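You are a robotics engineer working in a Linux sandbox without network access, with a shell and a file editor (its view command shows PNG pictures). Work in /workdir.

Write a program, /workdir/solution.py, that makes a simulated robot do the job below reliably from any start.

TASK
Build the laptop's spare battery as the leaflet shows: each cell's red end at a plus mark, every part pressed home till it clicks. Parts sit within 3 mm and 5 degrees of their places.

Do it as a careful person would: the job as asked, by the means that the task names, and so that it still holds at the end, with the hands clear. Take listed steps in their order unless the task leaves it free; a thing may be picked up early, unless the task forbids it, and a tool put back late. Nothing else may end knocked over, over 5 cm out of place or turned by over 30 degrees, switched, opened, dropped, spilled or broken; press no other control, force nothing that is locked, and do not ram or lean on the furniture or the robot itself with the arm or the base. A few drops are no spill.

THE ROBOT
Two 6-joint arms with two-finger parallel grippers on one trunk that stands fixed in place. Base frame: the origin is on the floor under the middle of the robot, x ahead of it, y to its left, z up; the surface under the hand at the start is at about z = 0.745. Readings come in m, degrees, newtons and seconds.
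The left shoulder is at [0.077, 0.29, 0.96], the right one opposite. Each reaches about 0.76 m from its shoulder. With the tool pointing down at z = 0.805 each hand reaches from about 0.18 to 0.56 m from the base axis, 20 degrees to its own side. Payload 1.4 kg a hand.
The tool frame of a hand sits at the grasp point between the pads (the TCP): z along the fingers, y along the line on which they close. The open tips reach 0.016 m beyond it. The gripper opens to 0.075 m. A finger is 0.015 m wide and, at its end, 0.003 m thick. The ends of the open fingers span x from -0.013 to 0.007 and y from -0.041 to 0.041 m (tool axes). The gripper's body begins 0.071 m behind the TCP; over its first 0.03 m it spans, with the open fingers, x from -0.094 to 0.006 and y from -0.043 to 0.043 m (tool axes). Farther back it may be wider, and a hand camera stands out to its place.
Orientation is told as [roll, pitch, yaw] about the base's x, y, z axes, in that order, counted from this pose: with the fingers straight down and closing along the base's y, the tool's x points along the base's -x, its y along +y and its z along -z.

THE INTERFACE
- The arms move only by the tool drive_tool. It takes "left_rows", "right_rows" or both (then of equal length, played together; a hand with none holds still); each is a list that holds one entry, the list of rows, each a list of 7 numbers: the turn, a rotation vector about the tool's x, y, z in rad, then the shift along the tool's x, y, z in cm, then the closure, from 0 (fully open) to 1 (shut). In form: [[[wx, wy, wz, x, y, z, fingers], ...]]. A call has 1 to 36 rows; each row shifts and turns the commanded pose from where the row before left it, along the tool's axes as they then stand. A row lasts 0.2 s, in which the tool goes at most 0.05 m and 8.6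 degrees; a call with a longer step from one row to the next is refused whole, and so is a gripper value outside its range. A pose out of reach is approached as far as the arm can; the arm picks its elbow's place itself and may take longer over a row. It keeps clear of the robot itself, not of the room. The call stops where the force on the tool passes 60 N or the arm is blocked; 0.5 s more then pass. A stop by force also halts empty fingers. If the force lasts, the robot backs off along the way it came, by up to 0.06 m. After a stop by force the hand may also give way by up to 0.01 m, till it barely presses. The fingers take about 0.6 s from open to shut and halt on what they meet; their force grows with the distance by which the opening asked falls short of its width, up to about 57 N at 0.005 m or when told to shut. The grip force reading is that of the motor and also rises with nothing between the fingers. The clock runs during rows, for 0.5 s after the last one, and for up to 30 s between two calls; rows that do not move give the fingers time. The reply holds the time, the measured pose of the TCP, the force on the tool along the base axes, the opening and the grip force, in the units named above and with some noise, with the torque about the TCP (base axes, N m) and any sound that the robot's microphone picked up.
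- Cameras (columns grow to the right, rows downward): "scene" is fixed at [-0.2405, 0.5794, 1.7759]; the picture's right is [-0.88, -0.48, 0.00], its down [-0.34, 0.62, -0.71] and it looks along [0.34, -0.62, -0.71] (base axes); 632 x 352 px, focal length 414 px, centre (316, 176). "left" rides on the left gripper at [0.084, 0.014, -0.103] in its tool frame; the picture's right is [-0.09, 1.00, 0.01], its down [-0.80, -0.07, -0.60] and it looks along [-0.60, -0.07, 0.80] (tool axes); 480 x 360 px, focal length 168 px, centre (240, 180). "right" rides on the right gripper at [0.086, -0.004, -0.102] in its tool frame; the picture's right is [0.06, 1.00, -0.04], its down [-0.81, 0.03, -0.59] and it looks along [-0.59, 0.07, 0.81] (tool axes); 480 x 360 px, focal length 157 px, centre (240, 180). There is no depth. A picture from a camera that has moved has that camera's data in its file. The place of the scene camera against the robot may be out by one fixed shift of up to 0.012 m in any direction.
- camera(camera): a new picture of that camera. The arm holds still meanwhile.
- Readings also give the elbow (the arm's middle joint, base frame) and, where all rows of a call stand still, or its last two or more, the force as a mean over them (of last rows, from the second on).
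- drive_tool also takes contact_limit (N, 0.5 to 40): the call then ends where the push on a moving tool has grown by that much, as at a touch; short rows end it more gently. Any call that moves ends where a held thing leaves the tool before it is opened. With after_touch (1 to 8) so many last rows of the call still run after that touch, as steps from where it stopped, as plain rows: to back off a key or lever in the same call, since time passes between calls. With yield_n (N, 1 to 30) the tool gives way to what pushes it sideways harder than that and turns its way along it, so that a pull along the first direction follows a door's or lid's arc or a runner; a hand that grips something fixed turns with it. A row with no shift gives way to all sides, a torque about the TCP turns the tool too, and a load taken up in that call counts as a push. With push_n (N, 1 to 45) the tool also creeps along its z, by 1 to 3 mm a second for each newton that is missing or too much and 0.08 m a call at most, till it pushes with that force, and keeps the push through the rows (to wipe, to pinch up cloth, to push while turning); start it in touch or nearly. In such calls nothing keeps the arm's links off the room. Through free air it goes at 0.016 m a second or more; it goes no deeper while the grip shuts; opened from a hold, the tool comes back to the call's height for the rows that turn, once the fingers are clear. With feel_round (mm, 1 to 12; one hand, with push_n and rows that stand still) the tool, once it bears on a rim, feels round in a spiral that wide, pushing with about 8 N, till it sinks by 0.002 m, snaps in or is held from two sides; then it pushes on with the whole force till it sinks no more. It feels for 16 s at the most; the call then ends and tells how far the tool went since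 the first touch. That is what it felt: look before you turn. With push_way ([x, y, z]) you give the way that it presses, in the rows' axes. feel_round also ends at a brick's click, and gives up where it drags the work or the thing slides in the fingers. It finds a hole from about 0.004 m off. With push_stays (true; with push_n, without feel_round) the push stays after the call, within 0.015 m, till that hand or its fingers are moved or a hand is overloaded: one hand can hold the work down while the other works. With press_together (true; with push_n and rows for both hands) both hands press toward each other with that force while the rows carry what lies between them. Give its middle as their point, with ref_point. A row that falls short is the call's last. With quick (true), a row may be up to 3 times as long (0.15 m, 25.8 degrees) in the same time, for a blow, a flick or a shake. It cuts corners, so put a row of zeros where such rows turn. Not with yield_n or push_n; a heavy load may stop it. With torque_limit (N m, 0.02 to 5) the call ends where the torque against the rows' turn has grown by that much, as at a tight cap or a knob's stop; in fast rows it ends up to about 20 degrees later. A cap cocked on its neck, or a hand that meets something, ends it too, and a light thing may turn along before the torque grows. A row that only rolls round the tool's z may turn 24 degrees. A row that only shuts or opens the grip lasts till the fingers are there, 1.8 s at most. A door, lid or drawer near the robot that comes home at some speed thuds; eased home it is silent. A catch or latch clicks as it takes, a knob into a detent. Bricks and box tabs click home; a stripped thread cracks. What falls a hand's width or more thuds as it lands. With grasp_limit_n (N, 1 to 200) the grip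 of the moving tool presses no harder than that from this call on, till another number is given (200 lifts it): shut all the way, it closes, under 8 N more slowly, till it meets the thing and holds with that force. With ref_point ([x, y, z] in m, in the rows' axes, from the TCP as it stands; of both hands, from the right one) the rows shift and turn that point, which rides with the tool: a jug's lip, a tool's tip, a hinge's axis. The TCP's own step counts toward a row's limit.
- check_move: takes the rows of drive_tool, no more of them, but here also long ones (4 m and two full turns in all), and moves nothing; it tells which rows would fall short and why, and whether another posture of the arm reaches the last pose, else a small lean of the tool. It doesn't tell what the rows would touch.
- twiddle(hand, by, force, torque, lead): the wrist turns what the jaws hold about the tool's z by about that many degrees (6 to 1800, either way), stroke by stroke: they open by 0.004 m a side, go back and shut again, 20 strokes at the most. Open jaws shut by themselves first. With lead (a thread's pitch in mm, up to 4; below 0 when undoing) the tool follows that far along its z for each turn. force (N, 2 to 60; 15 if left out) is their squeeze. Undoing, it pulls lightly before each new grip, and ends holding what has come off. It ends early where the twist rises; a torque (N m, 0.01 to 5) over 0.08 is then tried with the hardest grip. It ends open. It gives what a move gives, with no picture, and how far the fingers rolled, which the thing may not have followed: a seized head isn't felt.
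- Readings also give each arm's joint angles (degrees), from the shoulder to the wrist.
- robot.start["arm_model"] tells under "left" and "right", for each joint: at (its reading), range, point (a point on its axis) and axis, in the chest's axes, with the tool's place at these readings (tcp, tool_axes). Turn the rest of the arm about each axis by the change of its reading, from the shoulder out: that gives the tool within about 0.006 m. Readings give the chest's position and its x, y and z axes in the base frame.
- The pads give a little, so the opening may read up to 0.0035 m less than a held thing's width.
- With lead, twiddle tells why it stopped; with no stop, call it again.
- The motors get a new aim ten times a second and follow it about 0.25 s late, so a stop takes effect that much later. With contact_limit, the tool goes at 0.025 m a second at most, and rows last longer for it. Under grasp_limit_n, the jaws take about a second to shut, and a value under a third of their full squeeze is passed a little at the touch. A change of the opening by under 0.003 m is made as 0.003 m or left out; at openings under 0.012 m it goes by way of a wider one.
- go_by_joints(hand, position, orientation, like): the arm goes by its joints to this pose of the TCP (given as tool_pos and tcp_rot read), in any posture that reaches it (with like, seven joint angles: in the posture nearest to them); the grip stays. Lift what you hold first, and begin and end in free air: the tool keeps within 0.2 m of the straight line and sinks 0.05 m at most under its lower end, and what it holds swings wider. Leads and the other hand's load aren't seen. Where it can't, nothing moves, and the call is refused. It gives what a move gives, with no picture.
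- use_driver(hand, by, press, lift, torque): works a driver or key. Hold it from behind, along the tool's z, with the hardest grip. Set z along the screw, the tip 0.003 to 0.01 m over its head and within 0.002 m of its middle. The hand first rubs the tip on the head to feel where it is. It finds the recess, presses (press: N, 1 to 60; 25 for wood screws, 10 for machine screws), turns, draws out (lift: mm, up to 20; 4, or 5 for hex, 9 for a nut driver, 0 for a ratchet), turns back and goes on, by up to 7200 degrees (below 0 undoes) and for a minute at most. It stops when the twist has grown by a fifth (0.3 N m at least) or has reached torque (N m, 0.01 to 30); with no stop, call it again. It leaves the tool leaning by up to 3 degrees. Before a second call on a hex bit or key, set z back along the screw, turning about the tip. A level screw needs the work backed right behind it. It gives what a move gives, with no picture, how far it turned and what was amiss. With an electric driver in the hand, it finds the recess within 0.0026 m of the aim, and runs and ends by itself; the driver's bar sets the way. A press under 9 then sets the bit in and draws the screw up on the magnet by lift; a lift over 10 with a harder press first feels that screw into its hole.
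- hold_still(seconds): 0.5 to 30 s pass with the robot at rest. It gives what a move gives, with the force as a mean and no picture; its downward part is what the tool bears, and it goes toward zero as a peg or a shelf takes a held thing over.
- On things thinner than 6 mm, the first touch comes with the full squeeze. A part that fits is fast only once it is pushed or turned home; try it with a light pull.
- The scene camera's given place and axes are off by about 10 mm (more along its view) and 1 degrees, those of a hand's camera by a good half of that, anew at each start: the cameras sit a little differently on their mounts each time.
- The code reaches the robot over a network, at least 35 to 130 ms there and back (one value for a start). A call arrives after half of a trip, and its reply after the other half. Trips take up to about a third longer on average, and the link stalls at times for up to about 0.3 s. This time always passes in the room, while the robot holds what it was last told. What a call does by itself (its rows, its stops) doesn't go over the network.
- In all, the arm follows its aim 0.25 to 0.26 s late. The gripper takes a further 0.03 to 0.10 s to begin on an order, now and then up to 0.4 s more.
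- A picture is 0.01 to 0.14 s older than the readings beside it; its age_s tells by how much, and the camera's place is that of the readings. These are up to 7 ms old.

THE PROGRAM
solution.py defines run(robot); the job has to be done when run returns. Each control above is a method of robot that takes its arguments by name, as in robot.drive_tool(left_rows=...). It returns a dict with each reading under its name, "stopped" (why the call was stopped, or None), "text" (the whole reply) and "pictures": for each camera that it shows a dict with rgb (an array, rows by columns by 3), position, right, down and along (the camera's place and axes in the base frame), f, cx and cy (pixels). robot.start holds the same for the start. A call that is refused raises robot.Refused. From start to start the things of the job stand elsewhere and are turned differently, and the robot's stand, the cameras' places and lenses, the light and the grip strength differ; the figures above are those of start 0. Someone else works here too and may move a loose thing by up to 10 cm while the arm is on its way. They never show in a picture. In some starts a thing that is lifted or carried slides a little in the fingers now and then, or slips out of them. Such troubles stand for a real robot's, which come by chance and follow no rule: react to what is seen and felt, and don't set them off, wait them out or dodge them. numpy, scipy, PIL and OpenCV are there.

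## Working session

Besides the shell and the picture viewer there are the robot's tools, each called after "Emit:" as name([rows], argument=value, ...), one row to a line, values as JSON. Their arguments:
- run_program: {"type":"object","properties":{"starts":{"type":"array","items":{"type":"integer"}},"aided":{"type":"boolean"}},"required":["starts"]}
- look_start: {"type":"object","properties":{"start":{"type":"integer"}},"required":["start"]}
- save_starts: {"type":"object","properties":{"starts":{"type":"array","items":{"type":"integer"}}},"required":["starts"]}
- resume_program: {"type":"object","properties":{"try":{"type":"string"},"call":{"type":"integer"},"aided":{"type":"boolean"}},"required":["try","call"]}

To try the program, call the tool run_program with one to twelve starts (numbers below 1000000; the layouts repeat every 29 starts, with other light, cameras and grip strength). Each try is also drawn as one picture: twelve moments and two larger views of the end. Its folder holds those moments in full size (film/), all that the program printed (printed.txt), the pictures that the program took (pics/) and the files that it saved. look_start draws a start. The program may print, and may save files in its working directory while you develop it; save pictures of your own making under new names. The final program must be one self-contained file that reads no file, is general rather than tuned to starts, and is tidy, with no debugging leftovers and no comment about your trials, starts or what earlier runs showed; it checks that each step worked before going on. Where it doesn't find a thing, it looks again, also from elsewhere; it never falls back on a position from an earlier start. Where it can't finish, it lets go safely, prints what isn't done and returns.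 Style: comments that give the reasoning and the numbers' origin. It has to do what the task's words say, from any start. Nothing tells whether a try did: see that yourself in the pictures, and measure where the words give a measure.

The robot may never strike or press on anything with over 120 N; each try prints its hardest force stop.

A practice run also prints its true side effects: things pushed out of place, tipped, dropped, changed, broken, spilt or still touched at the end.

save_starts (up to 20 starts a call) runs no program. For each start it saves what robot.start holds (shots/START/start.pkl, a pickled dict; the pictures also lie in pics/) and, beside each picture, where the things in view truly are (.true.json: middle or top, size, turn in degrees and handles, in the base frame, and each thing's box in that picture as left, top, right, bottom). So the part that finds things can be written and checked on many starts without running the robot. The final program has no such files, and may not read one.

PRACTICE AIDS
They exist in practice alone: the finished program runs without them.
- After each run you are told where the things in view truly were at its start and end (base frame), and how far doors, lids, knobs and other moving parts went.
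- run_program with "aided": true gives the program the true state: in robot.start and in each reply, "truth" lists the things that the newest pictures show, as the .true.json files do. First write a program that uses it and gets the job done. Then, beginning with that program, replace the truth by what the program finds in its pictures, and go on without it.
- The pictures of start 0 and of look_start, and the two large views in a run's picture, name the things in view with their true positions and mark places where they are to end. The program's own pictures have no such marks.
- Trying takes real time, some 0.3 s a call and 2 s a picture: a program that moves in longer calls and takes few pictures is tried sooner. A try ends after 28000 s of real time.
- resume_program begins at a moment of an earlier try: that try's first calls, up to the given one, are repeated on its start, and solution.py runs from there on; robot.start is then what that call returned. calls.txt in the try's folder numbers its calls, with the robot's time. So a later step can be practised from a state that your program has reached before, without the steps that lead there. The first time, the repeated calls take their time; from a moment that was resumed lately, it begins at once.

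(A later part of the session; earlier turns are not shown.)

```bash
cd /workdir && cat src/40_model.py src/60_find.py; cat dev/build.sh dev/resume.sh dev/l.sh dev/aid.py dev/c.py
```

```text
# ---------------------------------------------------------------- arm model and calibration

class ArmModel:
    """Kinematics of one arm (lengths and ranges from its arm_model), with the errors of its readings."""

    LIMITS = np.array([(-148, 173), (-88, 118), (35, 175), (-88, 88), (2, 178), (-118, 118)]) * DEG
    UPPER_ARM, FOREARM, ELBOW_KINK = .264, np.hypot(.06, .245), np.arctan2(.06, .245)
    STIFFNESS = np.array([80, 80, 80, 10, 10, 10])  # N m per radian, from forces read against deflections
    # The unknown errors: the camera's mount (turn, shift), the joints' zeros, the sag of joints 2
    # to 6 per metre of the hand's overhang, and the play in joint 1.  Their usual values and spreads:
    USUAL = np.r_[np.zeros(12), 1.3, 0, 7, 9, 4, -.1] * DEG
    SPREAD = np.r_[[.4 * DEG] * 3, 3 * MM, 3 * MM, 6 * MM,
                   np.array([1, .5, .5, 2.5, 2.5, 2.5, .8, .7, 2.5, 2.5, 3, .07]) * DEG]

    def __init__(self, sign, told_mount):
        self.sign, self.told_mount, self.errors = sign, told_mount, self.USUAL.copy()
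        self.base = np.array([.06, .3 * sign, .96])
        self.pivots = self.base + [(0, 0, 0), (.02, 0, 0), (.02, 0, .264), (-.04, 0, .509), (-.04, 0, .583), (-.04, 0, .583)]
        self.axes = np.array([-sign * Z, Y, Y, Y, -sign * X, Y])
        self.tool = frame(np.c_[X, sign * Z, -sign * Y], self.base + (.004, -.1664 * sign, .583))

    @property
    def mount(self):
        return stepped(self.told_mount, self.errors[:6])

    def forward(self, joints):
        """The tool's pose, and each joint's screw axis in the base frame."""
        pose, screws = np.eye(4), []
        for pivot, axis, angle in zip(self.pivots, self.axes, joints):
            way = pose[:3, :3] @ axis
            screws.append([*way, *skew(carry(pose, pivot)) @ way])
            link = turn(axis * angle)
            link[:3, 3] = pivot - link[:3, :3] @ pivot
            pose = pose @ link
        return pose @ self.tool, np.array(screws).T

    def backward(self, pose):
        """The joint angles for a tool pose, elbow up; out of reach they lie beyond the limits."""
        wrist = carry(pose, (-.044, 0, -.1664)) - self.base
        swing = heading(wrist)
        x, y, z = (turn(-swing * Z) @ pose)[:3, :3].T
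        pitch = np.arctan2(z[0], z[2]) % (2 * np.pi)
        fifth = np.array([np.cos(pitch), 0, -np.sin(pitch)])  # the axis of joint 5
        out, up = norm(wrist[:2]) - .02 - .074 * np.sin(pitch), wrist[2] - .074 * np.cos(pitch)
        a, b = self.UPPER_ARM, self.FOREARM
        bend = np.arccos(np.clip((out**2 + up**2 - a**2 - b**2) / (2 * a * b), -1, 1))
        shoulder = np.arctan2(out, up) - np.arctan2(b * np.sin(bend), a + b * np.cos(bend))
        elbow = bend + self.ELBOW_KINK
        return np.array([-self.sign * swing, shoulder, elbow, pitch - shoulder - elbow,
                         np.arccos(np.clip(-self.sign * z[1], -1, 1)), np.arctan2(self.sign * y @ fifth, x @ fifth)])

    def levers(self, joints, point):
        """The lever that a downward force at a point of the tool has on each joint."""
        pose, screws = self.forward(joints)
        return -(np.cross(screws[:3].T, carry(pose, point))[:, 2] + screws[5])

    def error_terms(self, joints, play):
        """How each joint's true angle depends on the errors other than the mount's."""
        overhang = self.levers(joints, (-.034, 0, -.123))  # about the middle of the hand's mass
        return np.c_[np.eye(6), np.diag(overhang)[:, 1:], np.eye(6)[0] * play]

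    def true_pose(self, joints, play):
        return self.forward(joints + self.error_terms(joints, play) @ self.errors[6:])[0]

    def reading_for(self, pose):
        """Where the tool has to be read to be truly at the pose."""
        joints = self.backward(pose)
        return self.forward(joints - self.error_terms(joints - self.errors[6:12], 0) @ self.errors[6:])[0]

    def margin(self, pose):
        """Degrees left to the nearest joint limit."""
        joints = self.backward(pose) - self.errors[6:12]
        return np.minimum(joints - self.LIMITS[:, 0], self.LIMITS[:, 1] - joints).min() / DEG

    def camera_slopes(self, view):
        """The motion of the view's camera, in the base frame, for a unit of each error."""
        terms = self.error_terms(view.joints, view.play)
        return np.c_[adjoint(view.camera), self.forward(view.joints + terms @ self.errors[6:])[1] @ terms]


class Calibration:
    """Least squares over both arms' errors, the kit's scale, the board's height and the things seen.

    A thing at rest has to come out at the same place from whichever side and posture it is seen.
    """

    def __init__(self, models):
        self.models, self.scale, self.board = models, 1., .757  # the board is 12 mm thick, the table at 0.745
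        self.sightings, self.finger_fits = [], {}

    def add(self, view, thing, fit):
        local = view.inward @ fit.pose
        local[:3, 3] /= thing.shape.scale
        self.sightings.append((view, thing, local, fit.information))

    def add_fingers(self, view, fit):
        self.finger_fits[view.arm.model] = view.inward @ fit.pose, fit.information

    def equations(self):
        """Yields (miss, its weight, its slopes by unknown, whether it may be plain wrong)."""
        yield np.array([self.scale - 1]), np.eye(1) / .05**2, {'scale': np.eye(1)}, False
        yield np.array([self.board - .757]), np.eye(1) / .01**2, {'board': np.eye(1)}, False
        for model in self.models:
            yield model.errors - model.USUAL, np.diag(model.SPREAD**-2), {model: np.eye(18)}, False
        for model, (local, information) in self.finger_fits.items():
            slopes = {model: np.c_[adjoint(model.mount), np.zeros((6, 12))]}
            loose = np.linalg.inv(information + np.eye(6)) + doubt(np.eye(4), .3, .1)
            yield step_between(np.eye(4), model.mount @ local), np.linalg.inv(loose), slopes, False
        for view, thing, local, information in self.sightings:
            seen = view.camera @ frame(local[:3, :3], local[:3, 3] * self.scale)
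            by_arm = adjoint(inverse(thing.pose)) @ view.arm.model.camera_slopes(view)
            slopes = {view.arm.model: by_arm, thing: -np.eye(6),
                      'scale': np.r_[0, 0, 0, local[:3, :3].T @ local[:3, 3]][:, None]}
            jitter = by_arm[:, 6:12] * .06 * DEG  # what the model leaves unexplained in each joint
            loose = np.linalg.inv(information + np.eye(6)) + jitter @ jitter.T
            yield step_between(thing.pose, seen), np.linalg.inv(loose), slopes, True
        for thing in self.things():  # most things lie level on the board, a few on its rails
            up, foot = thing.pose[2, :3], thing.shape.low[2] / thing.shape.scale
            yield up[:2], np.eye(2) / (.3 * DEG)**2, {thing: np.c_[skew(up)[:2], np.zeros((2, 3))]}, True
            slopes = {thing: np.r_[0, 0, 0, up][None], 'board': -np.eye(1), 'scale': np.eye(1) * foot}
            spread = (4 if thing.kind == 'shell' else .4) * MM
            yield np.array([thing.pose[2, 3] + foot * self.scale - self.board]), np.eye(1) / spread**2, slopes, True

    def things(self):
        return list(dict.fromkeys(thing for _, thing, _, _ in self.sightings))

    def solve(self, rounds=3):
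        sizes = {'scale': 1, 'board': 1, **{model: 18 for model in self.models}, **{t: 6 for t in self.things()}}
        ends = np.cumsum(list(sizes.values()))
        where = {key: slice(end - size, end) for (key, size), end in zip(sizes.items(), ends)}
        for _ in range(rounds):
            normal, pull = np.zeros((ends[-1], ends[-1])), np.zeros(ends[-1])
            for miss, weight, slopes, fallible in self.equations():
                slope = np.zeros((len(miss), ends[-1]))
                for key, part in slopes.items():
                    slope[:, where[key]] = part
                weight = weight / (1 + fallible * (miss @ weight @ miss) / (3 * len(miss)))
                normal += slope.T @ weight @ slope
                pull -= slope.T @ weight @ miss
            step = np.linalg.solve(normal, pull)
            self.scale += step[0]
            self.board += step[1]
            for model in self.models:
                model.errors += step[where[model]]
            for thing in self.things():
                thing.pose = stepped(thing.pose, step[where[thing]])
            for view in {view for view, _, _, _ in self.sightings}:
                view.place()


# ---------------------------------------------------------------- finding things

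SOLIDS = {'shell': shell_solids, 'cell': cell_solids, 'guard board': guard_solids,
          'connector': connector_solids, 'lid': lid_solids}


# The marks that tell which way round each kind lies, and the material that they are on.
MARKS = {'shell': (RED, BLACK), 'cell': (RED, PURPLE), 'guard board': (GOLD, GREEN),
         'connector': (SLOT, CREAM), 'lid': (WHITE, BLACK)}
# The directions in each part that can point up when it lies at rest; on its side, the guard
# board leans on the edge of its can.
UPS = {'cell': [Z], 'lid': [Z], 'connector': [Z, X, -X, Y, -Y, -Z],
       'guard board': [Z, .974 * X - .225 * Z, -.974 * X - .225 * Z, -Z]}


class Thing:
    """A part of the kit, with its believed pose and the doubt about that."""

    def __init__(self, kind, shape, pose, cov=None):
        self.kind, self.shape, self.pose = kind, shape, pose
        self.cov = doubt(pose, (1, 1, 3), 3) if cov is None else cov

    def resting(self, up, place, yaw):
        """Its pose when it lies on a level surface at the place, with that direction up."""
        side = X if abs(up[1]) > .5 else Y
        pose = turn(yaw * Z) @ frame([np.cross(side, up), side, up], 0)
        return shift(place - Z * carry(pose, self.shape.points)[:, 2].min()) @ pose


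def features(view):
    """Per pixel: log green, log red, how purple, red and green it is, and 1 where no finger hides it."""
    logs = np.log(view.rgb + 8)
    red, green, blue = (logs - .5 * np.median(logs[::4, ::4], (0, 1))).transpose(2, 0, 1)  # halves the colour cast
    hues = [np.minimum(red, blue) - green - .08, red - np.maximum(green, blue) - .4, green - np.maximum(red, blue)]
    free = np.ones(view.rgb.shape[:2], 'f4')
    for _, corners, _ in view.fingers.solids:
        cv2.fillConvexPoly(free, cv2.convexHull(view.pixels(carry(view.tool, corners)).astype('i4')), 0)
    free[int(view.pixels(carry(view.tool, -.04 * Z))[1]):] = 0
    free = cv2.erode(free, np.ones((7, 7)))
    return np.dstack([green, red, *np.clip(np.array(hues) * [[[5]], [[3]], [[1.5]]], 0, 1), free]).astype('f4') * free[..., None]


LIGHT, WARM, PURPLISH, REDDISH, GREENISH = range(5)


def shell_likeness(mean):
    body = mean(LIGHT, (-120, 120), (-22, 22))
    sides = np.minimum(mean(LIGHT, (-120, 120), (30, 46)), mean(LIGHT, (-120, 120), (-46, -30)))
    ends = np.fmin(mean(LIGHT, (132, 150), (-22, 22)), mean(LIGHT, (-150, -132), (-22, 22)))
    return .7 * sides + .3 * ends - body + sum(mean(hue, (-120, 120), (-22, 22)) for hue in (REDDISH, PURPLISH))


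def lid_likeness(mean):
    label, plain = mean(WARM, (-84, 24), (-16, 16)), mean(WARM, (32, 96), (-24, 24))
    rims = np.fmax(mean(WARM, (-84, 24), (20, 26)), mean(WARM, (-84, 24), (-26, -20)))
    sides = np.fmin(mean(LIGHT, (32, 120), (38, 50)), mean(LIGHT, (32, 120), (-50, -38)))
    dark = np.fmax(np.maximum(plain, rims), mean(WARM, (-122, -92), (-24, 24)))
    return label - dark + .5 * (sides - mean(LIGHT, (32, 96), (-24, 24)))


def cell_likeness(mean):
    body = np.minimum(mean(PURPLISH, (-30, -5), (-7, 7)), mean(PURPLISH, (-5, 20), (-7, 7)))
    beside = mean(PURPLISH, (-30, 20), (12, 16)) + mean(PURPLISH, (-30, 20), (-16, -12))
    return body * (.4 + .6 * mean(REDDISH, (24, 32), (-6, 6))) - .15 * beside


def spot_likeness(feature, half, away):
    def likeness(mean):
        near = -half, half
        around = [mean(feature, *box) for far in (about(away, 4), about(-away, 4)) for box in ((near, far), (far, near))]
        return mean(feature, near, near) - np.fmax.reduce(around)
    return likeness


# For each kind: its likeness in a top view, the least that counts, mm to a pixel, the headings
# tried, and the height over the board (mm) at which its look is sharpest.
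LOOKS = {'shell': (shell_likeness, .15, 4, range(0, 180, 4), 9),
         'lid': (lid_likeness, .3, 3, range(0, 360, 5), 18),
         'cell': (cell_likeness, .4, 2.5, range(0, 360, 10), 10),
         'guard board': (spot_likeness(GREENISH, 3, 19), .1, 2, (0,), 2),
         'connector': (spot_likeness(WARM, 7, 24), .1, 2, (0,), 10)}


def sweep(view, kind, board, scale):
    """Likely places of a kind of thing in a top view of the picture, the best first, as level poses."""
    likeness, least, pixel, headings, height = LOOKS[kind]
    image, found = features(view), []
    line = np.arange(-.36, .36, pixel * MM * scale, dtype='f4')
    grid = np.dstack([*np.meshgrid(line, line), np.zeros((len(line),) * 2, 'f4')])
    ahead = view.camera[:3, 3] + .15 * view.camera[:3, 2]
    for angle in headings:
        plane = shift([*ahead[:2], board + height * MM * scale]) @ turn(angle * DEG * Z)
        pixels = view.pixels(carry(plane, grid))
        top = np.dstack([view.colours(pixels, half) for half in np.split(image, 2, 2)]) * view.inside(pixels)[..., None]

        def mean(feature, xs, ys):
            """The feature's mean over a rectangle (mm) laid at each spot; NaN if it's mostly unseen."""
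            size = [max(1, round((b - a) / pixel)) | 1 for a, b in (xs, ys)]
            total, seen = cv2.blur(top[..., feature], size), cv2.blur(top[..., 5], size)
            return np.roll(total / np.where(seen > .5, seen, np.nan), [-round(sum(s) / 2 / pixel) for s in (ys, xs)], (0, 1))

        score = np.nan_to_num(likeness(mean))
        for spot in np.argwhere((score > least) & (score == cv2.dilate(score, np.ones((7, 7))))):
            found.append((score[tuple(spot)], plane @ shift(grid[tuple(spot)])))
    places = []
    for _, pose in sorted(found, key=lambda item: -item[0])[:400]:
        if all(apart(pose, other) > (.05 if kind in ('shell', 'lid') else .016) for other in places):
            places.append(pose)
    return places


#!/bin/bash
# usage: build.sh [extra files...]  -> lib.py and solution.py (dev build)
cd /workdir
cat src/*.py dev/aid.py > dev/lib.py
cat src/*.py dev/aid.py "$@" dev/wrap.py > solution.py
python3 -m py_compile solution.py
#!/bin/bash
# resume.sh RUN CALL [x.py]: dev build that continues from a checkpoint (x.py defines go(job))
cd /workdir
dev/build.sh
python3 - $1 $2 > /tmp/res.py <<'P'
import sys,base64,zlib,io
from dev.lib import *
from dev.lib import _P
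j=restore(f'runs/{sys.argv[1]}/state{sys.argv[2]}.pkl');j.calibration.sightings=[];b=io.BytesIO();_P(b).dump(j)
print(f'''
def go(job): job.build()
def experiment(robot):
    import base64, zlib, io
    job = restore(io.BytesIO(zlib.decompress(base64.b64decode({base64.b64encode(zlib.compress(b.getvalue()))}))))
    for a in job.arms:
        a.robot = robot; a.read(robot.start)
        if norm((a.reading - a.command)[:3, 3]) > .015: a.command = a.reading; a.parked = False; a.closure = 1 - a.opening / OPEN
    for t in job.things: t.shape = job.shape_of(t.kind)
    go(job)
''')
P
dev/build.sh /tmp/res.py $3
#!/bin/bash
# l.sh [run] [extra filter]
cd /workdir; r=${1:-$(ls runs | tail -1)}
grep -v "census\|sight${2:+\\|$2}" runs/$r/log.txt | sed 's/  */ /g; s/\[ /[/g; s/ \]/]/g; s/\. / /g; s/\.\]/]/g' | cut -c1-220


# ======== aided helpers
import pickle
NAMES = {'battery cell': 'cell', 'guard board': 'guard board', 'battery connector': 'connector', 'battery lid': 'lid', 'battery shell': 'shell'}
U = np.repeat([DEG, MM], 3)
ROBOT = None
def note(*a):
    print(*[np.array2string(x.round(1) + 0., separator=' ') if isinstance(x, np.ndarray) else round(float(x), 2) if isinstance(x, (float, np.floating)) else x for x in a])
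def true_of(kind, near):
    T = [t for t in ROBOT.last.get('truth', []) if NAMES.get(t['name']) == kind]
    return min(T, key=lambda t: norm(np.array(t['centre']) - near[:3, 3])) if T else None
def tell(job, thing, local):
    sh = ROBOT and true_of('shell', job.shell.pose)
    if not sh: return ''
    W = shift(np.array(sh['centre']) - Z * 8.75 * job.unit) @ turn(sh['yaw'] * DEG * Z) @ local
    t = true_of(thing.kind, W)
    if not t: return ''
    return 'TRUE %s yaw %d tilt %d sh %d %d' % ((carry(inverse(W), t['centre']) / MM).round(1), t['yaw'] - sh['yaw'], t['tilt'], sh['centre'][2] * 1000, sh['tilt'])
class _P(pickle.Pickler):
    def persistent_id(s, o):
        if o is ROBOT and o is not None: return 'ROBOT'
        return o.__name__ if isinstance(o, type) and globals().get(o.__name__) is o else None
class _UP(pickle.Unpickler):
    def persistent_load(s, n): return globals()[n]
JOB = None
def checkpoint(job):
    global JOB; JOB = job
    s = job.calibration.sightings
    if job.seated: job.calibration.sightings = []
    _P(open('state%d.pkl' % ROBOT.n, 'wb')).dump(job)
    job.calibration.sightings = s
    return 'call %d t %d' % (ROBOT.n, ROBOT.last.get('time', 0))
def restore(f): return _UP(open(f, 'rb') if isinstance(f, str) else f).load()
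from dev.show import *
C=calls(load(sys.argv[1]))
for n in range(int(sys.argv[2]),min(len(C),int(sys.argv[3])+1)):
    e=C[n];r=e[2]
    if e[0]=='drive_tool':
        k=list(e[1]);s=k[0][:-5];rows=np.array(e[1][k[0]][0]);p=np.array(r[s+'_tool_pos'])
        T=[t for t in r.get('truth',[]) if t['name'].split()[-1] in('cell','connector','lid') or t['name']=='guard board'];t=min(T,key=lambda t:norm(t['centre']-p)) if T else None
        print(n,s[0],{a:e[1][a] for a in k[1:]} or '',len(rows),(rows.sum(0)[3:6]*10).round(1),r['time'],(p*1e3).round(1),r[s+'_tcp_rot'],r[s+'_grip_width'],r[s+'_contact_force'],t and (t['centre'],t['yaw'],t['tilt']))
```

```bash
cd /workdir && python3 -m dev.c 032_start4 655 700
```

```text
655 r  5 [ 19.7   0.3 -30.5] 839.5 [414.4 -59.7 825.5] [0.2, 33.1, -89.4] 0.018 [-1.3, -0.5, -1.5] ([0.414, -0.058, 0.807], -89.0, 2)
656 r  1 [ 2.3  0.  -3.6] 840.2 [413.9 -58.6 830.1] [0.3, 33.1, -89.3] 0.018 [0.4, -0.2, -1.1] ([0.414, -0.057, 0.812], -89.0, 2)
657 r  6 [-1.1 -1.8 -0.9] 842.0 [414.1 -60.4 829.9] [5.7, 20.6, -87.8] 0.018 [2.8, 0.6, -0.4] ([0.415, -0.064, 0.81], -90.0, 15)
658 r  4 [-4.5 -2.1 12.2] 843.4 [412.8 -60.1 819.4] [5.7, 20.6, -87.5] 0.018 [-0.7, -0.3, 0.5] ([0.413, -0.063, 0.8], -89.0, 15)
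660 r  3 [-2.9 -1.  10.2] 845.1 [414.1 -57.9 811.1] [6.3, 22.3, -87.3] 0.018 [-0.2, -0.3, 1.0] ([0.414, -0.059, 0.792], -89.0, 13)
661 r  3 [-4.2 -1.   6.9] 846.3 [414.8 -59.3 803. ] [6.3, 23.6, -87.5] 0.018 [-0.4, 0.6, 0.3] ([0.415, -0.06, 0.784], -89.0, 12)
663 r  2 [-2.3 -1.2  5.1] 847.8 [412.7 -60.2 796.4] [6.4, 17.1, -88.5] 0.018 [1.6, 0.1, 0.6] ([0.414, -0.065, 0.777], -90.0, 18)
664 r  1 [1.6 0.1 0.5] 848.6 [412.9 -58.3 795.9] [6.5, 13.4, -88.8] 0.018 [-1.4, 0.2, 0.6] ([0.414, -0.064, 0.777], -90.0, 22)
665 r  1 [0.7 0.1 0.2] 849.4 [413.2 -58.3 796.5] [6.5, 12.3, -88.7] 0.018 [-1.0, -1.0, -0.3] ([0.414, -0.064, 0.777], -90.0, 23)
666 r  1 [ 0.7 -0.1  0.1] 850.1 [413.1 -57.4 796.2] [6.6, 11.9, -89.0] 0.018 [-1.5, -0.1, 0.2] ([0.414, -0.064, 0.777], -91.0, 24)
667 r  1 [-0.1 -0.2  1.4] 850.9 [413.  -57.2 795.7] [6.6, 11.5, -89.0] 0.018 [-0.5, -1.2, 1.6] ([0.414, -0.063, 0.777], -91.0, 24)
668 r  1 [-0.7 -0.5  3.9] 851.7 [412.7 -56.7 795.4] [6.6, 11.5, -89.0] 0.018 [-1.3, -1.3, 3.0] ([0.414, -0.063, 0.776], -91.0, 24)
669 r  2 [-1.5 -0.6  6.4] 852.7 [412.7 -56.5 794.5] [6.6, 11.6, -88.9] 0.018 [-2.3, -2.9, 8.4] ([0.414, -0.063, 0.776], -91.0, 24)
670 r  2 [-1.7 -0.5  6.5] 853.7 [413.1 -56.8 794. ] [6.4, 11.9, -89.1] 0.018 [-4.5, -3.8, 9.0] ([0.414, -0.063, 0.776], -91.0, 23)
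671 r  2 [ 1.3 -3.3  4.2] 854.7 [413.  -56.3 793.5] [6.4, 12.0, -89.2] 0.018 [-3.6, -5.9, 11.9] ([0.414, -0.063, 0.776], -91.0, 23)
672 r  2 [ 1.4 -3.3  3.6] 855.7 [412.8 -56.1 793.1] [6.5, 12.0, -89.2] 0.018 [-3.3, -5.0, 15.5] ([0.414, -0.063, 0.776], -91.0, 23)
673 r  2 [ 1.6 -3.4  3.2] 856.5 [412.8 -56.1 793.1] [6.5, 12.0, -89.2] 0.018 [-3.3, -5.4, 14.4] ([0.414, -0.063, 0.776], -91.0, 23)
674 r  5 [-0. -0. -0.] 858.4 [412.9 -56.1 793.2] [6.5, 12.0, -89.2] 0.018 [-3.1, -5.0, 14.2] ([0.414, -0.063, 0.776], -91.0, 23)
675 r  5 [  7.8   4.2 -36.5] 860.0 [406.7 -54.7 802.1] [6.0, 11.0, -89.2] 0.018 [0.1, 0.0, -0.9] ([0.407, -0.061, 0.782], -91.0, 24)
676 r  4 [  5.9   3.1 -27.6] 861.4 [407.7 -54.1 830.5] [5.9, 11.0, -89.2] 0.018 [0.2, -0.2, -0.7] ([0.408, -0.06, 0.811], -91.0, 24)
677 r  28 [ 34.5 -97.7  19.1] 867.6 [ 310.2 -223.4  828.5] [-2.3, 23.1, 86.6] 0.018 [0.1, -0.8, 0.0] ([0.315, -0.23, 0.813], 88.0, 10)
678 r  9 [-12.3   1.6  29.9] 870.0 [ 311.8 -222.4  799.9] [-3.1, 22.0, 86.4] 0.018 [-1.0, -0.1, 1.5] ([0.316, -0.227, 0.785], 89.0, 11)
679 r  5 [-6.   1.6 17.5] 871.5 [ 312.9 -225.   792.4] [-3.5, 23.0, 86.6] 0.018 [-1.2, 0.9, 6.7] ([0.317, -0.231, 0.779], 89.0, 10)
680 r  5 [-6.8  2.2 15.5] 873.1 [ 313.1 -226.6  790.2] [-3.8, 24.8, 87.6] 0.018 [-2.6, 3.5, 14.8] ([0.318, -0.233, 0.778], 91.0, 8)
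681 r  5 [-8.1  2.5 16. ] 874.9 [ 313.9 -229.3  787.3] [-3.6, 26.6, 88.2] 0.018 [-1.9, 8.5, 25.3] ([0.319, -0.236, 0.777], 92.0, 4)
682 r  5 [-8.3  3.  14.1] 876.5 [ 313.5 -233.1  784.4] [-3.6, 27.1, 88.2] 0.018 [-2.4, 7.0, 32.3] ([0.32, -0.239, 0.777], 92.0, 1)
683 r  4 [-8.3  2.6 11.3] 877.9 [ 312.  -236.6  780.8] [-3.4, 27.2, 87.7] 0.018 [-2.7, 8.7, 37.1] ([0.32, -0.242, 0.777], 91.0, 1)
684 r  4 [-9.1  2.   7.9] 879.3 [ 312.5 -238.2  780.2] [-3.6, 27.2, 87.1] 0.018 [-2.3, 5.9, 41.9] ([0.321, -0.244, 0.777], 91.0, 1)
685 r  4 [-9.4  2.4  7.7] 880.7 [ 312.6 -239.4  779. ] [-3.6, 27.1, 86.8] 0.018 [-2.3, 5.4, 46.7] ([0.321, -0.245, 0.777], 90.0, 1)
686 r  4 [-9.5  2.5  7. ] 882.0 [ 312.8 -240.5  778.4] [-3.8, 27.0, 86.3] 0.018 [0.0, 7.3, 52.7] ([0.321, -0.247, 0.777], 90.0, 1)
687 r  4 [-9.7  2.7  6.9] 883.4 [ 312.7 -241.1  777.7] [-3.7, 26.9, 86.1] 0.018 [-1.6, 3.4, 55.1] ([0.321, -0.248, 0.777], 90.0, 1)
688 r  4 [-9.7  2.6  6.7] 884.6 [ 309.5 -256.7  799.6] [-3.0, 33.7, 88.4] 0.018 [-0.3, 0.5, 0.9] ([0.314, -0.264, 0.789], 92.0, 6)
689 r  3 [ 12.1  -1.  -18.1] 886.1 [ 313.1 -244.2  797.3] [-4.3, 27.4, 85.9] 0.018 [0.6, 0.6, -1.8] ([0.318, -0.25, 0.785], 90.0, 1)
690 r  4 [ 13.5  -1.1 -20.2] 887.5 [ 310.9 -247.1  821.6] [-4.0, 27.5, 86.0] 0.018 [-0.5, 0.3, -0.7] ([0.316, -0.253, 0.809], 89.0, 1)
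691 r  6 [-20.7   1.  -12.1] 889.3 [ 311.1 -222.7  825.5] [-3.0, 15.5, 84.7] 0.018 [0.6, -0.4, -0.8] ([0.315, -0.226, 0.812], 88.0, 13)
692 r  8 [-11.    1.1  26.7] 891.5 [ 311.1 -219.7  797.8] [-2.6, 18.5, 85.7] 0.018 [0.1, -1.0, -0.4] ([0.316, -0.225, 0.785], 88.0, 10)
693 r  5 [-5.8  1.  15.3] 893.1 [ 312.3 -218.9  783.3] [-3.0, 20.3, 86.3] 0.018 [1.5, 0.8, -1.6] ([0.317, -0.225, 0.77], 89.0, 8)
694 r  3 [-1.7  1.5  7.9] 894.2 [ 311.3 -220.6  777.6] [-2.9, 21.0, 86.5] 0.018 [0.3, 0.9, 2.7] ([0.316, -0.226, 0.765], 89.0, 7)
695 r  2 [-1.5  0.8  5. ] 895.2 [ 311.4 -220.6  776.9] [-2.9, 21.7, 86.6] 0.018 [-1.2, 1.1, 6.0] ([0.316, -0.226, 0.765], 89.0, 6)
696 r  2 [-1.6  0.9  5.3] 896.2 [ 311.7 -220.   776.1] [-3.0, 22.6, 87.3] 0.018 [-0.7, 3.1, 9.2] ([0.316, -0.226, 0.765], 90.0, 5)
697 r  2 [-0.9  1.1  4.8] 897.2 [ 311.6 -220.3  775.7] [-3.0, 22.7, 87.3] 0.018 [-1.0, 3.3, 11.9] ([0.316, -0.226, 0.765], 90.0, 5)
698 r  2 [-0.9  1.   4.4] 898.2 [ 311.9 -220.5  775.3] [-2.9, 22.7, 87.5] 0.018 [0.1, 6.0, 15.5] ([0.316, -0.226, 0.765], 90.0, 5)
699 r  2 [-0.6  1.1  4.1] 899.2 [ 311.7 -219.9  774.3] [-3.0, 22.6, 87.4] 0.018 [-2.6, 6.7, 17.7] ([0.316, -0.226, 0.765], 90.0, 4)
700 r  1 [0.1 1.  3.3] 900.0 [ 311.7 -220.1  774. ] [-3.0, 22.5, 87.3] 0.018 [-1.7, 7.3, 20.8] ([0.316, -0.226, 0.764], 90.0, 4)
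```

```bash
cd /workdir && dev/l.sh 032_start4 | awk '/===== guard/{f=1} f' | cut -c1-170
```

```text
===== guard board call 556 t 0
 identify 562 guard board [16.2 8.2 8.2 5.7] [0 0 1] [246.4 -215.4 766.1]
 identify 567 guard board [31.8 16.5 16 11.5] [0 0 1] [246.5 -214.6 766.5]
PLAN guard board 5.86 8.38 right [0 1 0] 32.74 0 False
 watch 571 guard board 0.8 0.62 [-0.1 0.2 -0.3 -1.3 -1 0.7]
 watch 574 guard board 0.69 0.46 [-0.2 0 0 0.9 0.8 0.7]
 z 10.86
 grip 18.0 18.35 [0 0 0.2 0.8 -0.5 -0.3]
 held 581 0.97 0.98 False [0.2 0.3 0.1 0 -0.2 0.1] [0.4 0.6 0.2 0.1 -0.3 0.5]
 held 584 0.51 0.35 False [-0.1 0 0 0 0 0.2] [-0.1 -9.8 0.2 1.6 0 0.8]
 watch 584 shell 0.94 0.87 [0.1 0 0.2 -1.8 -0.3 -0.5]
 held 587 0.52 0.56 True [-0.1 -0.1 0 0.1 0 0.2] [-0.3 13.5 -0.4 -1.9 -0.3 2.6]
 watch 587 shell 0.88 0.87 [0.1 0.1 -0.1 1.1 1.3 -0.6]
 over [-1 -1 0] [5.1 -12 -0.1 1.3 2.1 12.7] TRUE [4.4 3.4 10] yaw -1 tilt 25 sh 766 0
 dip 5.42 [1 2 8.7] [-2.5 -0.8 6] TRUE [5.4 3.3 8] yaw -1 tilt 25 sh 765 0
 drawn [-1.9 1.1 7.3] [-1.2 -6.2 11.1] TRUE [4.4 3.4 7] yaw -3 tilt 26 sh 765 0
 low [-2.2 0.8 6.9] [-3 -6.4 11] TRUE [4.4 3.4 7] yaw -2 tilt 26 sh 765 0
 level [0.2 -0.1 -0.2 -0.2 1.7 8.2] [-0.4 -1.8 4.5] TRUE [5.4 4.3 7] yaw -1 tilt 13 sh 765 0
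 held 610 0.56 0.63 False [0.2 0.2 0.2 0.2 0.1 0.4] [0.4 -1.9 -0.4 1.5 0.2 0]
 watch 610 shell 0.95 0.89 [0.1 0 0 -1.5 0.1 0.1]
 held 613 0.44 0.53 True [-0.1 0 0 0 0 0.1] [-0.1 -7.3 -0.2 1.8 0 -0.2]
 watch 613 shell 0.95 0.89 [0 0.1 0 0.1 -0.1 -0.1]
 over [-1 -1 0] [5 -13.5 -0.2 1.6 2.4 12.9] TRUE [3.4 3.4 9] yaw -2 tilt 20 sh 766 0
 dip 5.42 [-0.3 2.3 8.6] [-1.4 -0.4 4] TRUE [1.4 4.4 7] yaw -1 tilt 18 sh 765 0
 drawn [-1.5 2 7.7] [0.6 -5.6 9.3] TRUE [1.4 4.4 6] yaw -2 tilt 19 sh 765 0
 low [-2 1.7 7.3] [-1.1 -6.9 11.5] TRUE [0.4 4.4 6] yaw -2 tilt 19 sh 765 0
 level [0.6 -0.1 0.1 -1.9 3 7.4] [0.5 -0.5 6.1] TRUE [-0.6 4.4 6] yaw 0 tilt 6 sh 765 0
 held 634 0.56 0.69 True [0.2 -0.4 -0.4 0.1 0 0.2] [0.6 -6.7 -0.1 0.2 0 1.5]
 watch 634 shell 0.93 0.9 [0 0 0 0 0.1 -0.1]
 held 637 0.34 0.7 True [-0.1 3.5 -0.8 -0.3 -0.1 0.6] [0 2.5 0 -2 -0.1 0.5]
 watch 637 shell 0.87 0.88 [0.1 0 0 -0.1 0.1 0]
 over [-1 -1 0] [4.9 -11.9 0.1 1.6 2.9 12.9] TRUE [4.4 4.4 8] yaw -1 tilt 15 sh 766 0
 dip 5.42 [-0.2 4.1 9.1] [-2.3 -2.1 6.2] TRUE [2.4 5.4 7] yaw 0 tilt 13 sh 765 0
 drawn [-2.8 3.5 8.5] [1 -6 10.6] TRUE [1.4 6.4 6] yaw -1 tilt 15 sh 765 0
 low [-3.3 3.3 8.1] [-0.2 -6.9 12.1] TRUE [1.4 6.4 6] yaw -1 tilt 15 sh 765 0
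 level [0.3 0.4 0.4 -3.8 4 8.4] [-0.3 -0.7 5.7] TRUE [-0.6 6.4 6] yaw 0 tilt 2 sh 765 0
 held 659 0.3 0.66 True [-0.2 -0.1 0.1 0 0 -0.2] [-0.2 -4 0.6 2.8 -0.1 0.3]
 watch 659 shell 0.93 0.88 [0.1 0 0 -0.3 0.4 0.2]
 held 662 0.6 0.79 True [-0.2 0.1 0.2 0 -0.1 0.6] [-0.3 13.1 0.4 -1.5 -0.2 2.1]
 watch 662 shell 0.9 0.88 [0 0 -0.1 -0.1 0 -0.2]
 over [-1 -1 0] [5.1 -11.6 0.1 1.9 2.4 12.7] TRUE [5.4 4.3 7] yaw -2 tilt 24 sh 766 0
 dip 5.42 [-0.3 1.4 10.5] [-4.5 -3.8 9] TRUE [4.4 4.4 7] yaw -2 tilt 23 sh 765 0
 [673] ['right hand out of reach, approached as far as the arm can: row 1 (row 1: joint 6 at its end (1 is at the shoulder); short by 0.004 m and 1.0 degrees)']
TROUBLE 673 the right arm could not reach
 [688] ['stopped in row 3 (right hand): the force on the tool passed its limit at 60 N (the readings are from after the stop); the commanded pose is now the measured one'
TROUBLE 688 stopped in row 3 (right hand): the force on the tool passed its limit at 60 N (the readings are from after the stop); the commanded pose is now the measured o
PLAN guard board 1.87 4.44 right [0 -1 0] -11.4 0 False
 watch 710 guard board 0.92 0.76 [0.2 0 -1.8 12 -1.1 0.2]
 watch 713 guard board 0.9 0.69 [0.1 0.3 -0.3 0 -0.8 0.7]
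 z 8.32
 grip 18.0 18.35 [-0.1 0 -0.7 0.9 -0.5 0.9]
 held 723 0.92 0.94 False [0 1.8 0 0 0.3 0.1] [-0.2 3.4 0.1 0.5 0.3 0.7]
 held 726 0.69 0.68 False [0 -0.1 0.1 -0.3 0 -0.1] [-0.1 0.5 0 -1.6 -0.1 -1.3]
 watch 726 shell 0.84 0.77 [0 0.2 -0.2 2 -1 0.9]
 held 729 0.6 0.63 True [-0.1 0.1 0.1 -0.2 0 -0.1] [0 7.6 0 -2.5 -0.1 -0.8]
 watch 729 shell 0.72 0.38 [0 -0.1 0.1 0.1 0.1 0.6]
 over [-1 -1 0] [4.8 -10.4 0 1.1 2.3 11.9] TRUE [3.4 3.4 14] yaw 0 tilt 20 sh 766 0
 dip 5.42 [-0.2 3.1 5] [0.2 -0.1 2.9] TRUE [2.4 3.4 8] yaw -1 tilt 22 sh 765 0
 drawn [-3.8 -2.7 3.7] [-0.2 -0.5 0.3] TRUE [-1.7 -0.5 5] yaw -1 tilt 22 sh 766 0
 low [-5 -2.2 0.9] [-0.8 -1.1 5.2] TRUE [-1.7 -1.5 5] yaw -1 tilt 22 sh 765 0
 level [1 3.4 -1.5 -5.7 -2.7 -1.4] [1.2 -1.4 6.3] TRUE [-0.7 0.4 2] yaw -1 tilt 6 sh 765 0
 push 12 [-0.3 -2.2 14.3] TRUE [0.3 0.4 1] yaw -1 tilt 4 sh 765 0
 [750] ['heard: snap']
 push 22 [0.7 -2.7 23] TRUE [0.3 0.4 0] yaw -1 tilt 0 sh 765 0
 watch 756 shell 0.88 0.88 [0.1 0.2 -0.2 -0.9 -1.3 0.2]
===== connector call 756 t 0
 identify 762 connector [15.1 14.6 10.5 10.5] [0 0 1] [316.4 -245.6 764.3]
 identify 765 connector [31.7 27.9 23.4 20.5] [1 0 0] [315.5 -244.8 764.5]
PLAN connector 1.38 32.32 right [0 1 0] 1.7 0 True
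 watch 768 connector 0.63 0.58 [-0.4 0.1 0 0.2 -0.7 0.3]
 watch 771 connector 0.62 0.62 [0 0.2 0 -0.7 0 -0.1]
 z 6.65
 grip 19.7 20.6 [0.1 0.2 -0.1 0.5 0.1 0.3]
 held 781 0.38 0.83 True [0 -0.4 0 -0.4 -0.1 3.1] [0.3 -0.7 0.2 0.7 0 -6.6]
PLAN connector 5.6 19.03 right [0 1 0] -33.0 0 True
 watch 795 connector 0.99 0.65 [-1.8 -0.2 -0.1 -0.8 -0.3 0.3]
 watch 798 connector 0.98 0.76 [0.1 -0.1 0 -0.2 0 -0.2]
 z 6.09
 grip 20.0 20.6 [0.3 0 -0.1 -0.9 -0.8 0.3]
 held 807 0.68 0.68 False [0 0.1 0 -0.1 -0.1 0.1] [0 0.5 0 -0.2 -0.1 0.1]
 identify 822 connector [14.2 8.9 8.8 8.6] [0 0 1] [305.4 -143.5 766.5]
 identify 825 connector [31 19.1 18.2 17.9] [0 0 1] [306.2 -143.5 766.2]
PLAN connector 0.66 2.69 right [0 -1 0] 0.32 0 False
 watch 828 connector 1.0 0.61 [-0.2 0 -0.4 -0.5 -0.3 -0.1]
 watch 831 connector 0.99 0.72 [-0.2 0 0.2 0.5 0.1 -0.1]
 z 8.86
 grip 19.7 20.6 [0.3 0.1 -0.6 -0.2 -0.8 1]
 held 840 0.69 0.83 True [0 0.2 0.1 0.6 0.1 -0.1] [-0.2 11.6 0.2 1.3 0.1 -1.1]
 held 844 0.66 0.98 True [-0.1 -1.2 -0.1 0.1 0 -0.1] [-0.1 -11 0 -0.4 -0.1 0.1]
 watch 844 shell 0.63 0.82 [0 0 -0.2 1.4 1.9 0.3]
 held 847 1.0 1.0 False [0 -0.1 0.1 0.2 0.1 0.3] [0 -0.2 0.1 0.2 0.1 0.3]
 watch 847 shell 0.69 0.87 [0 -0.1 0 -0.1 -0.2 -0.1]
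 over [-1 -1 0] [10.1 0 0 3.2 1.6 13.5] TRUE [4.2 1 15.7] yaw 0 tilt 10 sh 766 0
 dip 6.7 [2.3 2.6 5.4] [-2.5 -2.3 1.6] TRUE [3.2 2.1 8.7] yaw 0 tilt 10 sh 765 0
 drawn [-1.5 -2.8 5.4] [1.4 -0.8 -0.7] TRUE [0.2 -0.9 6.7] yaw 0 tilt 10 sh 766 0
 low [-1.9 -2.8 4.3] [0.5 -1.2 2.6] TRUE [0.2 -0.9 7.7] yaw 0 tilt 10 sh 765 0
 [867] ['heard: snap']
 level [0.5 4.2 -1.5 -2.9 -2.4 -1] [0.2 -1.4 3.9] TRUE [1.2 0.1 1.7] yaw -2 tilt 4 sh 765 0
 watch 873 shell 0.86 0.9 [0.1 0.2 0.3 -0.5 -0.7 0.2]
===== lid call 873 t 0
PLAN lid 0.47 2.58 right [0 -1 0] -0.02 0 False
 watch 877 lid 1.0 0.84 [-0.1 -0.1 0 -1.8 0.6 0.2]
 watch 880 lid 1.0 0.84 [-0.1 -0.1 0.1 0.3 0 0]
 z 7.74
 grip 51.6 51.77 [-0.3 0.2 0 -0.4 -0.2 2.2]
 held 888 0.95 0.95 False [0.2 0.1 0.1 0.5 0.1 -0.5] [0.3 0.1 0.1 0.4 0.1 -0.6]
 held 892 0.63 0.94 True [0.1 -0.3 0.1 -0.1 -0.2 -0.5] [0.2 0.9 0.4 0.3 0.1 -3.7]
 watch 892 shell 0.81 0.72 [-0.2 0 -0.1 -1.5 -0.3 -0.6]
 held 896 0.93 0.93 False [0.1 0 0 0 0 0] [0.3 0 0 0 0 -0.1]
 over [-1 1 0] [3.9 0.9 0.1 3.6 -3.8 11.4] TRUE [2.9 -3.1 13.1] yaw 0 tilt 3 sh 766 0
 dip 5.96 [2.2 -3 7.2] [0.8 0 0.5] TRUE [1.9 -3 9.1] yaw 0 tilt 3 sh 766 0
 drawn [-0.8 0.1 4.4] [-1.2 -1 2.5] TRUE [-1 1 7.1] yaw 0 tilt 3 sh 765 0
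 low [-1.3 0.6 4.2] [1.8 1.6 4.6] TRUE [-1 0 7.1] yaw 0 tilt 3 sh 765 0
 level [0.7 3.6 -0.5 -4.1 -0.5 1.8] [0.4 1.7 6.1] TRUE [-3 0.1 6.1] yaw 0 tilt 0 sh 765 0
 push 12 [-0.4 -0.2 11.5] TRUE [-3 0.1 3.1] yaw 0 tilt 1 sh 765 0
 push 22 [1.1 -1.2 23.8] TRUE [-3 0.1 3.1] yaw 0 tilt 1 sh 765 0
 push 32 [0.1 -2.1 31.2] TRUE [-3 0.1 3.1] yaw 0 tilt 1 sh 765 0
 push 42 [2.7 -1.3 40.8] TRUE [-4 -0.9 3.1] yaw 0 tilt 1 sh 765 0
 push 52 [0.1 -4.8 52] TRUE [-4 -0.9 3.1] yaw 0 tilt 1 sh 765 0
 watch 926 lid 1.0 0.83 [0.4 -1.1 -0.1 -4 -0.1 -0.2]
 lies lid [0.4 -1.1 -0.1 -4 -0.1 0.8] TRUE [-4 0.1 3.1] yaw 0 tilt 1 sh 766 0
TROUBLE 926 the lid lies askew
PLAN lid 2.01 2.29 left [0 1 0] -0.97 0 False
 watch 930 lid 0.99 0.9 [-0.1 0 -0.1 1.1 -0.2 -0.1]
 watch 933 lid 0.95 0.88 [0 -0.3 0.1 -0.2 0.1 -0.2]
 z 16.37
 grip 51.6 51.77 [0 0 -0.1 -1.1 -1.2 0.8]
 watch 940 shell 0 0.0 [0 0 0 0 0 0]
 held 942 0.99 0.99 False [-0.3 -0.2 -0.1 0.8 0.3 0.2] [-0.4 -0.2 -0.1 0.8 0.3 0.2]
 held 945 1.0 1.0 False [0 0 0 0 0 0] [-0.1 0.1 0 0 0 0]
 watch 945 shell 0.82 0.75 [0.1 -0.1 0.1 -0.7 -0.8 -0.5]
 held 949 0.96 0.95 False [-0.1 -0.1 0 0 0 0.1] [-0.2 -0.1 0 0 0 0.1]
 over [1 1 0] [3.9 -1.1 -0.2 -3.1 -2.9 15.2] TRUE [-6.1 -3.9 16.1] yaw 0 tilt 4 sh 766 0
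 dip 5.96 [-2.5 -1.6 5.1] [0 0.6 -1.1] TRUE [-5 -1.9 6.1] yaw 0 tilt 4 sh 766 0
 drawn [0.2 0.3 4.3] [-1.9 2 2.7] TRUE [-2 0 5.1] yaw 0 tilt 3 sh 766 2
 low [2.6 0.9 0.8] [-1.3 0.1 7.1] TRUE [0 0 2.1] yaw 0 tilt 4 sh 767 4
 level [-0.3 0 0.2 3.3 1.4 0] [-0.5 -0.6 3.3] TRUE [0 -0 3.1] yaw 0 tilt 0 sh 765 0
 push 12 [-0.3 -0.6 8.8] TRUE [0 -0 2.1] yaw 0 tilt 0 sh 765 0
 [969] ['heard: snap']
 push 22 [-0.7 -0.2 17.8] TRUE [0 -0 1.1] yaw 0 tilt 0 sh 765 0
cpu 114 call 975 t 1304
```

```bash
cd /workdir && cat dev/show.py | head -60; cat dev/ev2.py; RAW=1 python3 -m dev.show 032_start4 581,584,587,723,726,729 4 180,130,300,230
```

```text
"""python3 -m dev.show RUN  n1,n2..|all [zoom] [crop]  -> v/a.png overlays of the last fits on each picture"""
import os;os.environ['OPENBLAS_NUM_THREADS']='1'
import sys,pickle,glob,types
from dev.lib import *
from dev.mont import mont
np.set_printoptions(suppress=True,linewidth=200,precision=2)
def load(run):
    global RUN;RUN=run
    return pickle.load(open(sorted(glob.glob(f'runs/{run}/log.pkl'))[-1],'rb'))
_K={k:(lambda s:s.high-s.low)(Shape(f())) for k,f in SOLIDS.items()}
def kind_of(size):
    k=min(_K,key=lambda k:norm(_K[k]-size));return k if norm(_K[k]-size)<.004 else 'shell' if size[0]>.2 else None
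def calls(L): return [e for e in L if e[0] not in('view','fit')]
class Fake:
    def __init__(s,start): s.start=start
def views(L,job=None):
    job=job or (Job(Fake(L[0][2])) if len(L[0][2].get('pictures',()))==3 else restore(glob.glob(f'runs/{RUN}/state*.pkl')[0]));C=calls(L);out={}
    for e in L:
        if e[0]=='view':
            d=e[1];arm=job.arms[d['side']=='right'];arm.joints,arm.play,arm.opening=d['joints'],d['play'],d['opening'];arm.model.errors=d['errors'].copy()
            v=View(arm,C[d['n']][2]['pictures'][d['side']]);v.n=d['n'];v.truth=C[d['n']][2].get('truth');out[v.n]=v
    return job,out
def shape_at(kd,n,scale):
    S=[k for k in sorted(int(f.split('state')[1][:-4]) for f in glob.glob(f'runs/{RUN}/state*.pkl')) if k<=n]
    return restore(f'runs/{RUN}/state{S[-1]}.pkl').shape_of(kd) if S and kd=='shell' else Shape(SOLIDS[kd](),scale)
def overlay(v,items,k=2,box=None):
    x0,y0,x1,y1=box or (0,0,480,270)
    im=cv2.resize(np.clip(v.rgb,0,255).astype('u1')[y0:y1,x0:x1],None,fx=k,fy=k,interpolation=cv2.INTER_CUBIC)
    for j,(sh,pose) in enumerate(items):
        o=Outline(v,sh,pose,items[:j]+items[j+1:])
        for x,y in (o.pixels-(x0,y0)+.5)*k-.5: cv2.circle(im,(int(round(x)),int(round(y))),0 if k<5 else 1,[(0,255,255),(255,255,0),(0,255,0)][j%3],-1)
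    cv2.putText(im,str(getattr(v,'n','')),(3,16),0,.6,(255,255,255),2)
    return im
if __name__=='__main__':
    os.system('rm -f v/a.png');L=load(sys.argv[1]);job,V=views(L);k=float(sys.argv[3]) if len(sys.argv)>3 else 1
    ns=list(V) if sys.argv[2]=='all' else [n for n in V if any(int(a.split('-')[0])<=n<=int(a.split('-')[-1]) for a in sys.argv[2].split(','))]
    ims=[]
    for n in ns:
        v=V[n];it={}
        for e in L:
            if e[0]=='fit' and e[1]['n']==n and kind_of(e[1]['size']) and not os.environ.get('RAW'):
                d=e[1];kd=kind_of(d['size']);p=v.camera@inverse(d['camera'])@d['pose']
                if kd not in it or d['share']>=it[kd][2]-.03: it[kd]=(shape_at(kd,n,d['scale']),p,d['share'])
        box=tuple(map(int,sys.argv[4].split(','))) if len(sys.argv)>4 else None
        ims.append(overlay(v,[a[:2] for a in it.values()],k,box))
    mont(ims,'v/a.png',max(1,min(len(ims),1950//ims[0].shape[1])),1,rot=False)
from dev.ev import *
def draw(v,items,k,box):
    x0,y0,x1,y1=box
    im=cv2.resize((np.clip(v.rgb/255,0,1)**.7*255).astype('u1')[y0:y1,x0:x1],None,fx=k,fy=k,interpolation=cv2.INTER_CUBIC)
    for j,(sh,pose) in enumerate(items):
        o=Outline(v,sh,pose,items[:j]+items[j+1:]);e,w=o.edges(1.5);ok=(w>0)&(norm(e-o.pixels,axis=1)<.8)
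        for (x,y),g in zip((o.pixels-(x0,y0)+.5)*k-.5,ok): cv2.circle(im,(int(round(x)),int(round(y))),1,[(0,255,255),(255,255,0)][j%2] if g else (255,0,0),-1)
    cv2.putText(im,str(v.n),(3,16),0,.6,(255,255,255),2);return im
if __name__=='__main__':
    os.system('rm -f v/a.png');ims=[]
    for a in sys.argv[1:]:
        run,ns=a.split(':')
        for n,k,v,j,sh,ps,held,P,rel in cases(run):
            if str(n) not in ns.split(','): continue
            hf=Fit(v,ps,held,doubt(held,(.5,2,.5),(1,.5,1),v.tool),[(sh,P)]);o=[(ps,hf.pose)];cov=doubt(P,.5,2)
            f=Fit(v,sh,P,cov,o,seek(v,sh,P,cov,o)[1]);print(n,(carry(inverse(f.pose),hf.pose[:3,3])-rel)/MM,step_between(P,f.pose)/U,step_between(held,hf.pose)/U)
            c=int(v.pixels(v.tool[:3,3])[0]);ims.append(draw(v,[(sh,f.pose),*o],5,(c-45,105,c+45,235)))
    mont(ims,'v/a.png',4,1,rot=False)
```

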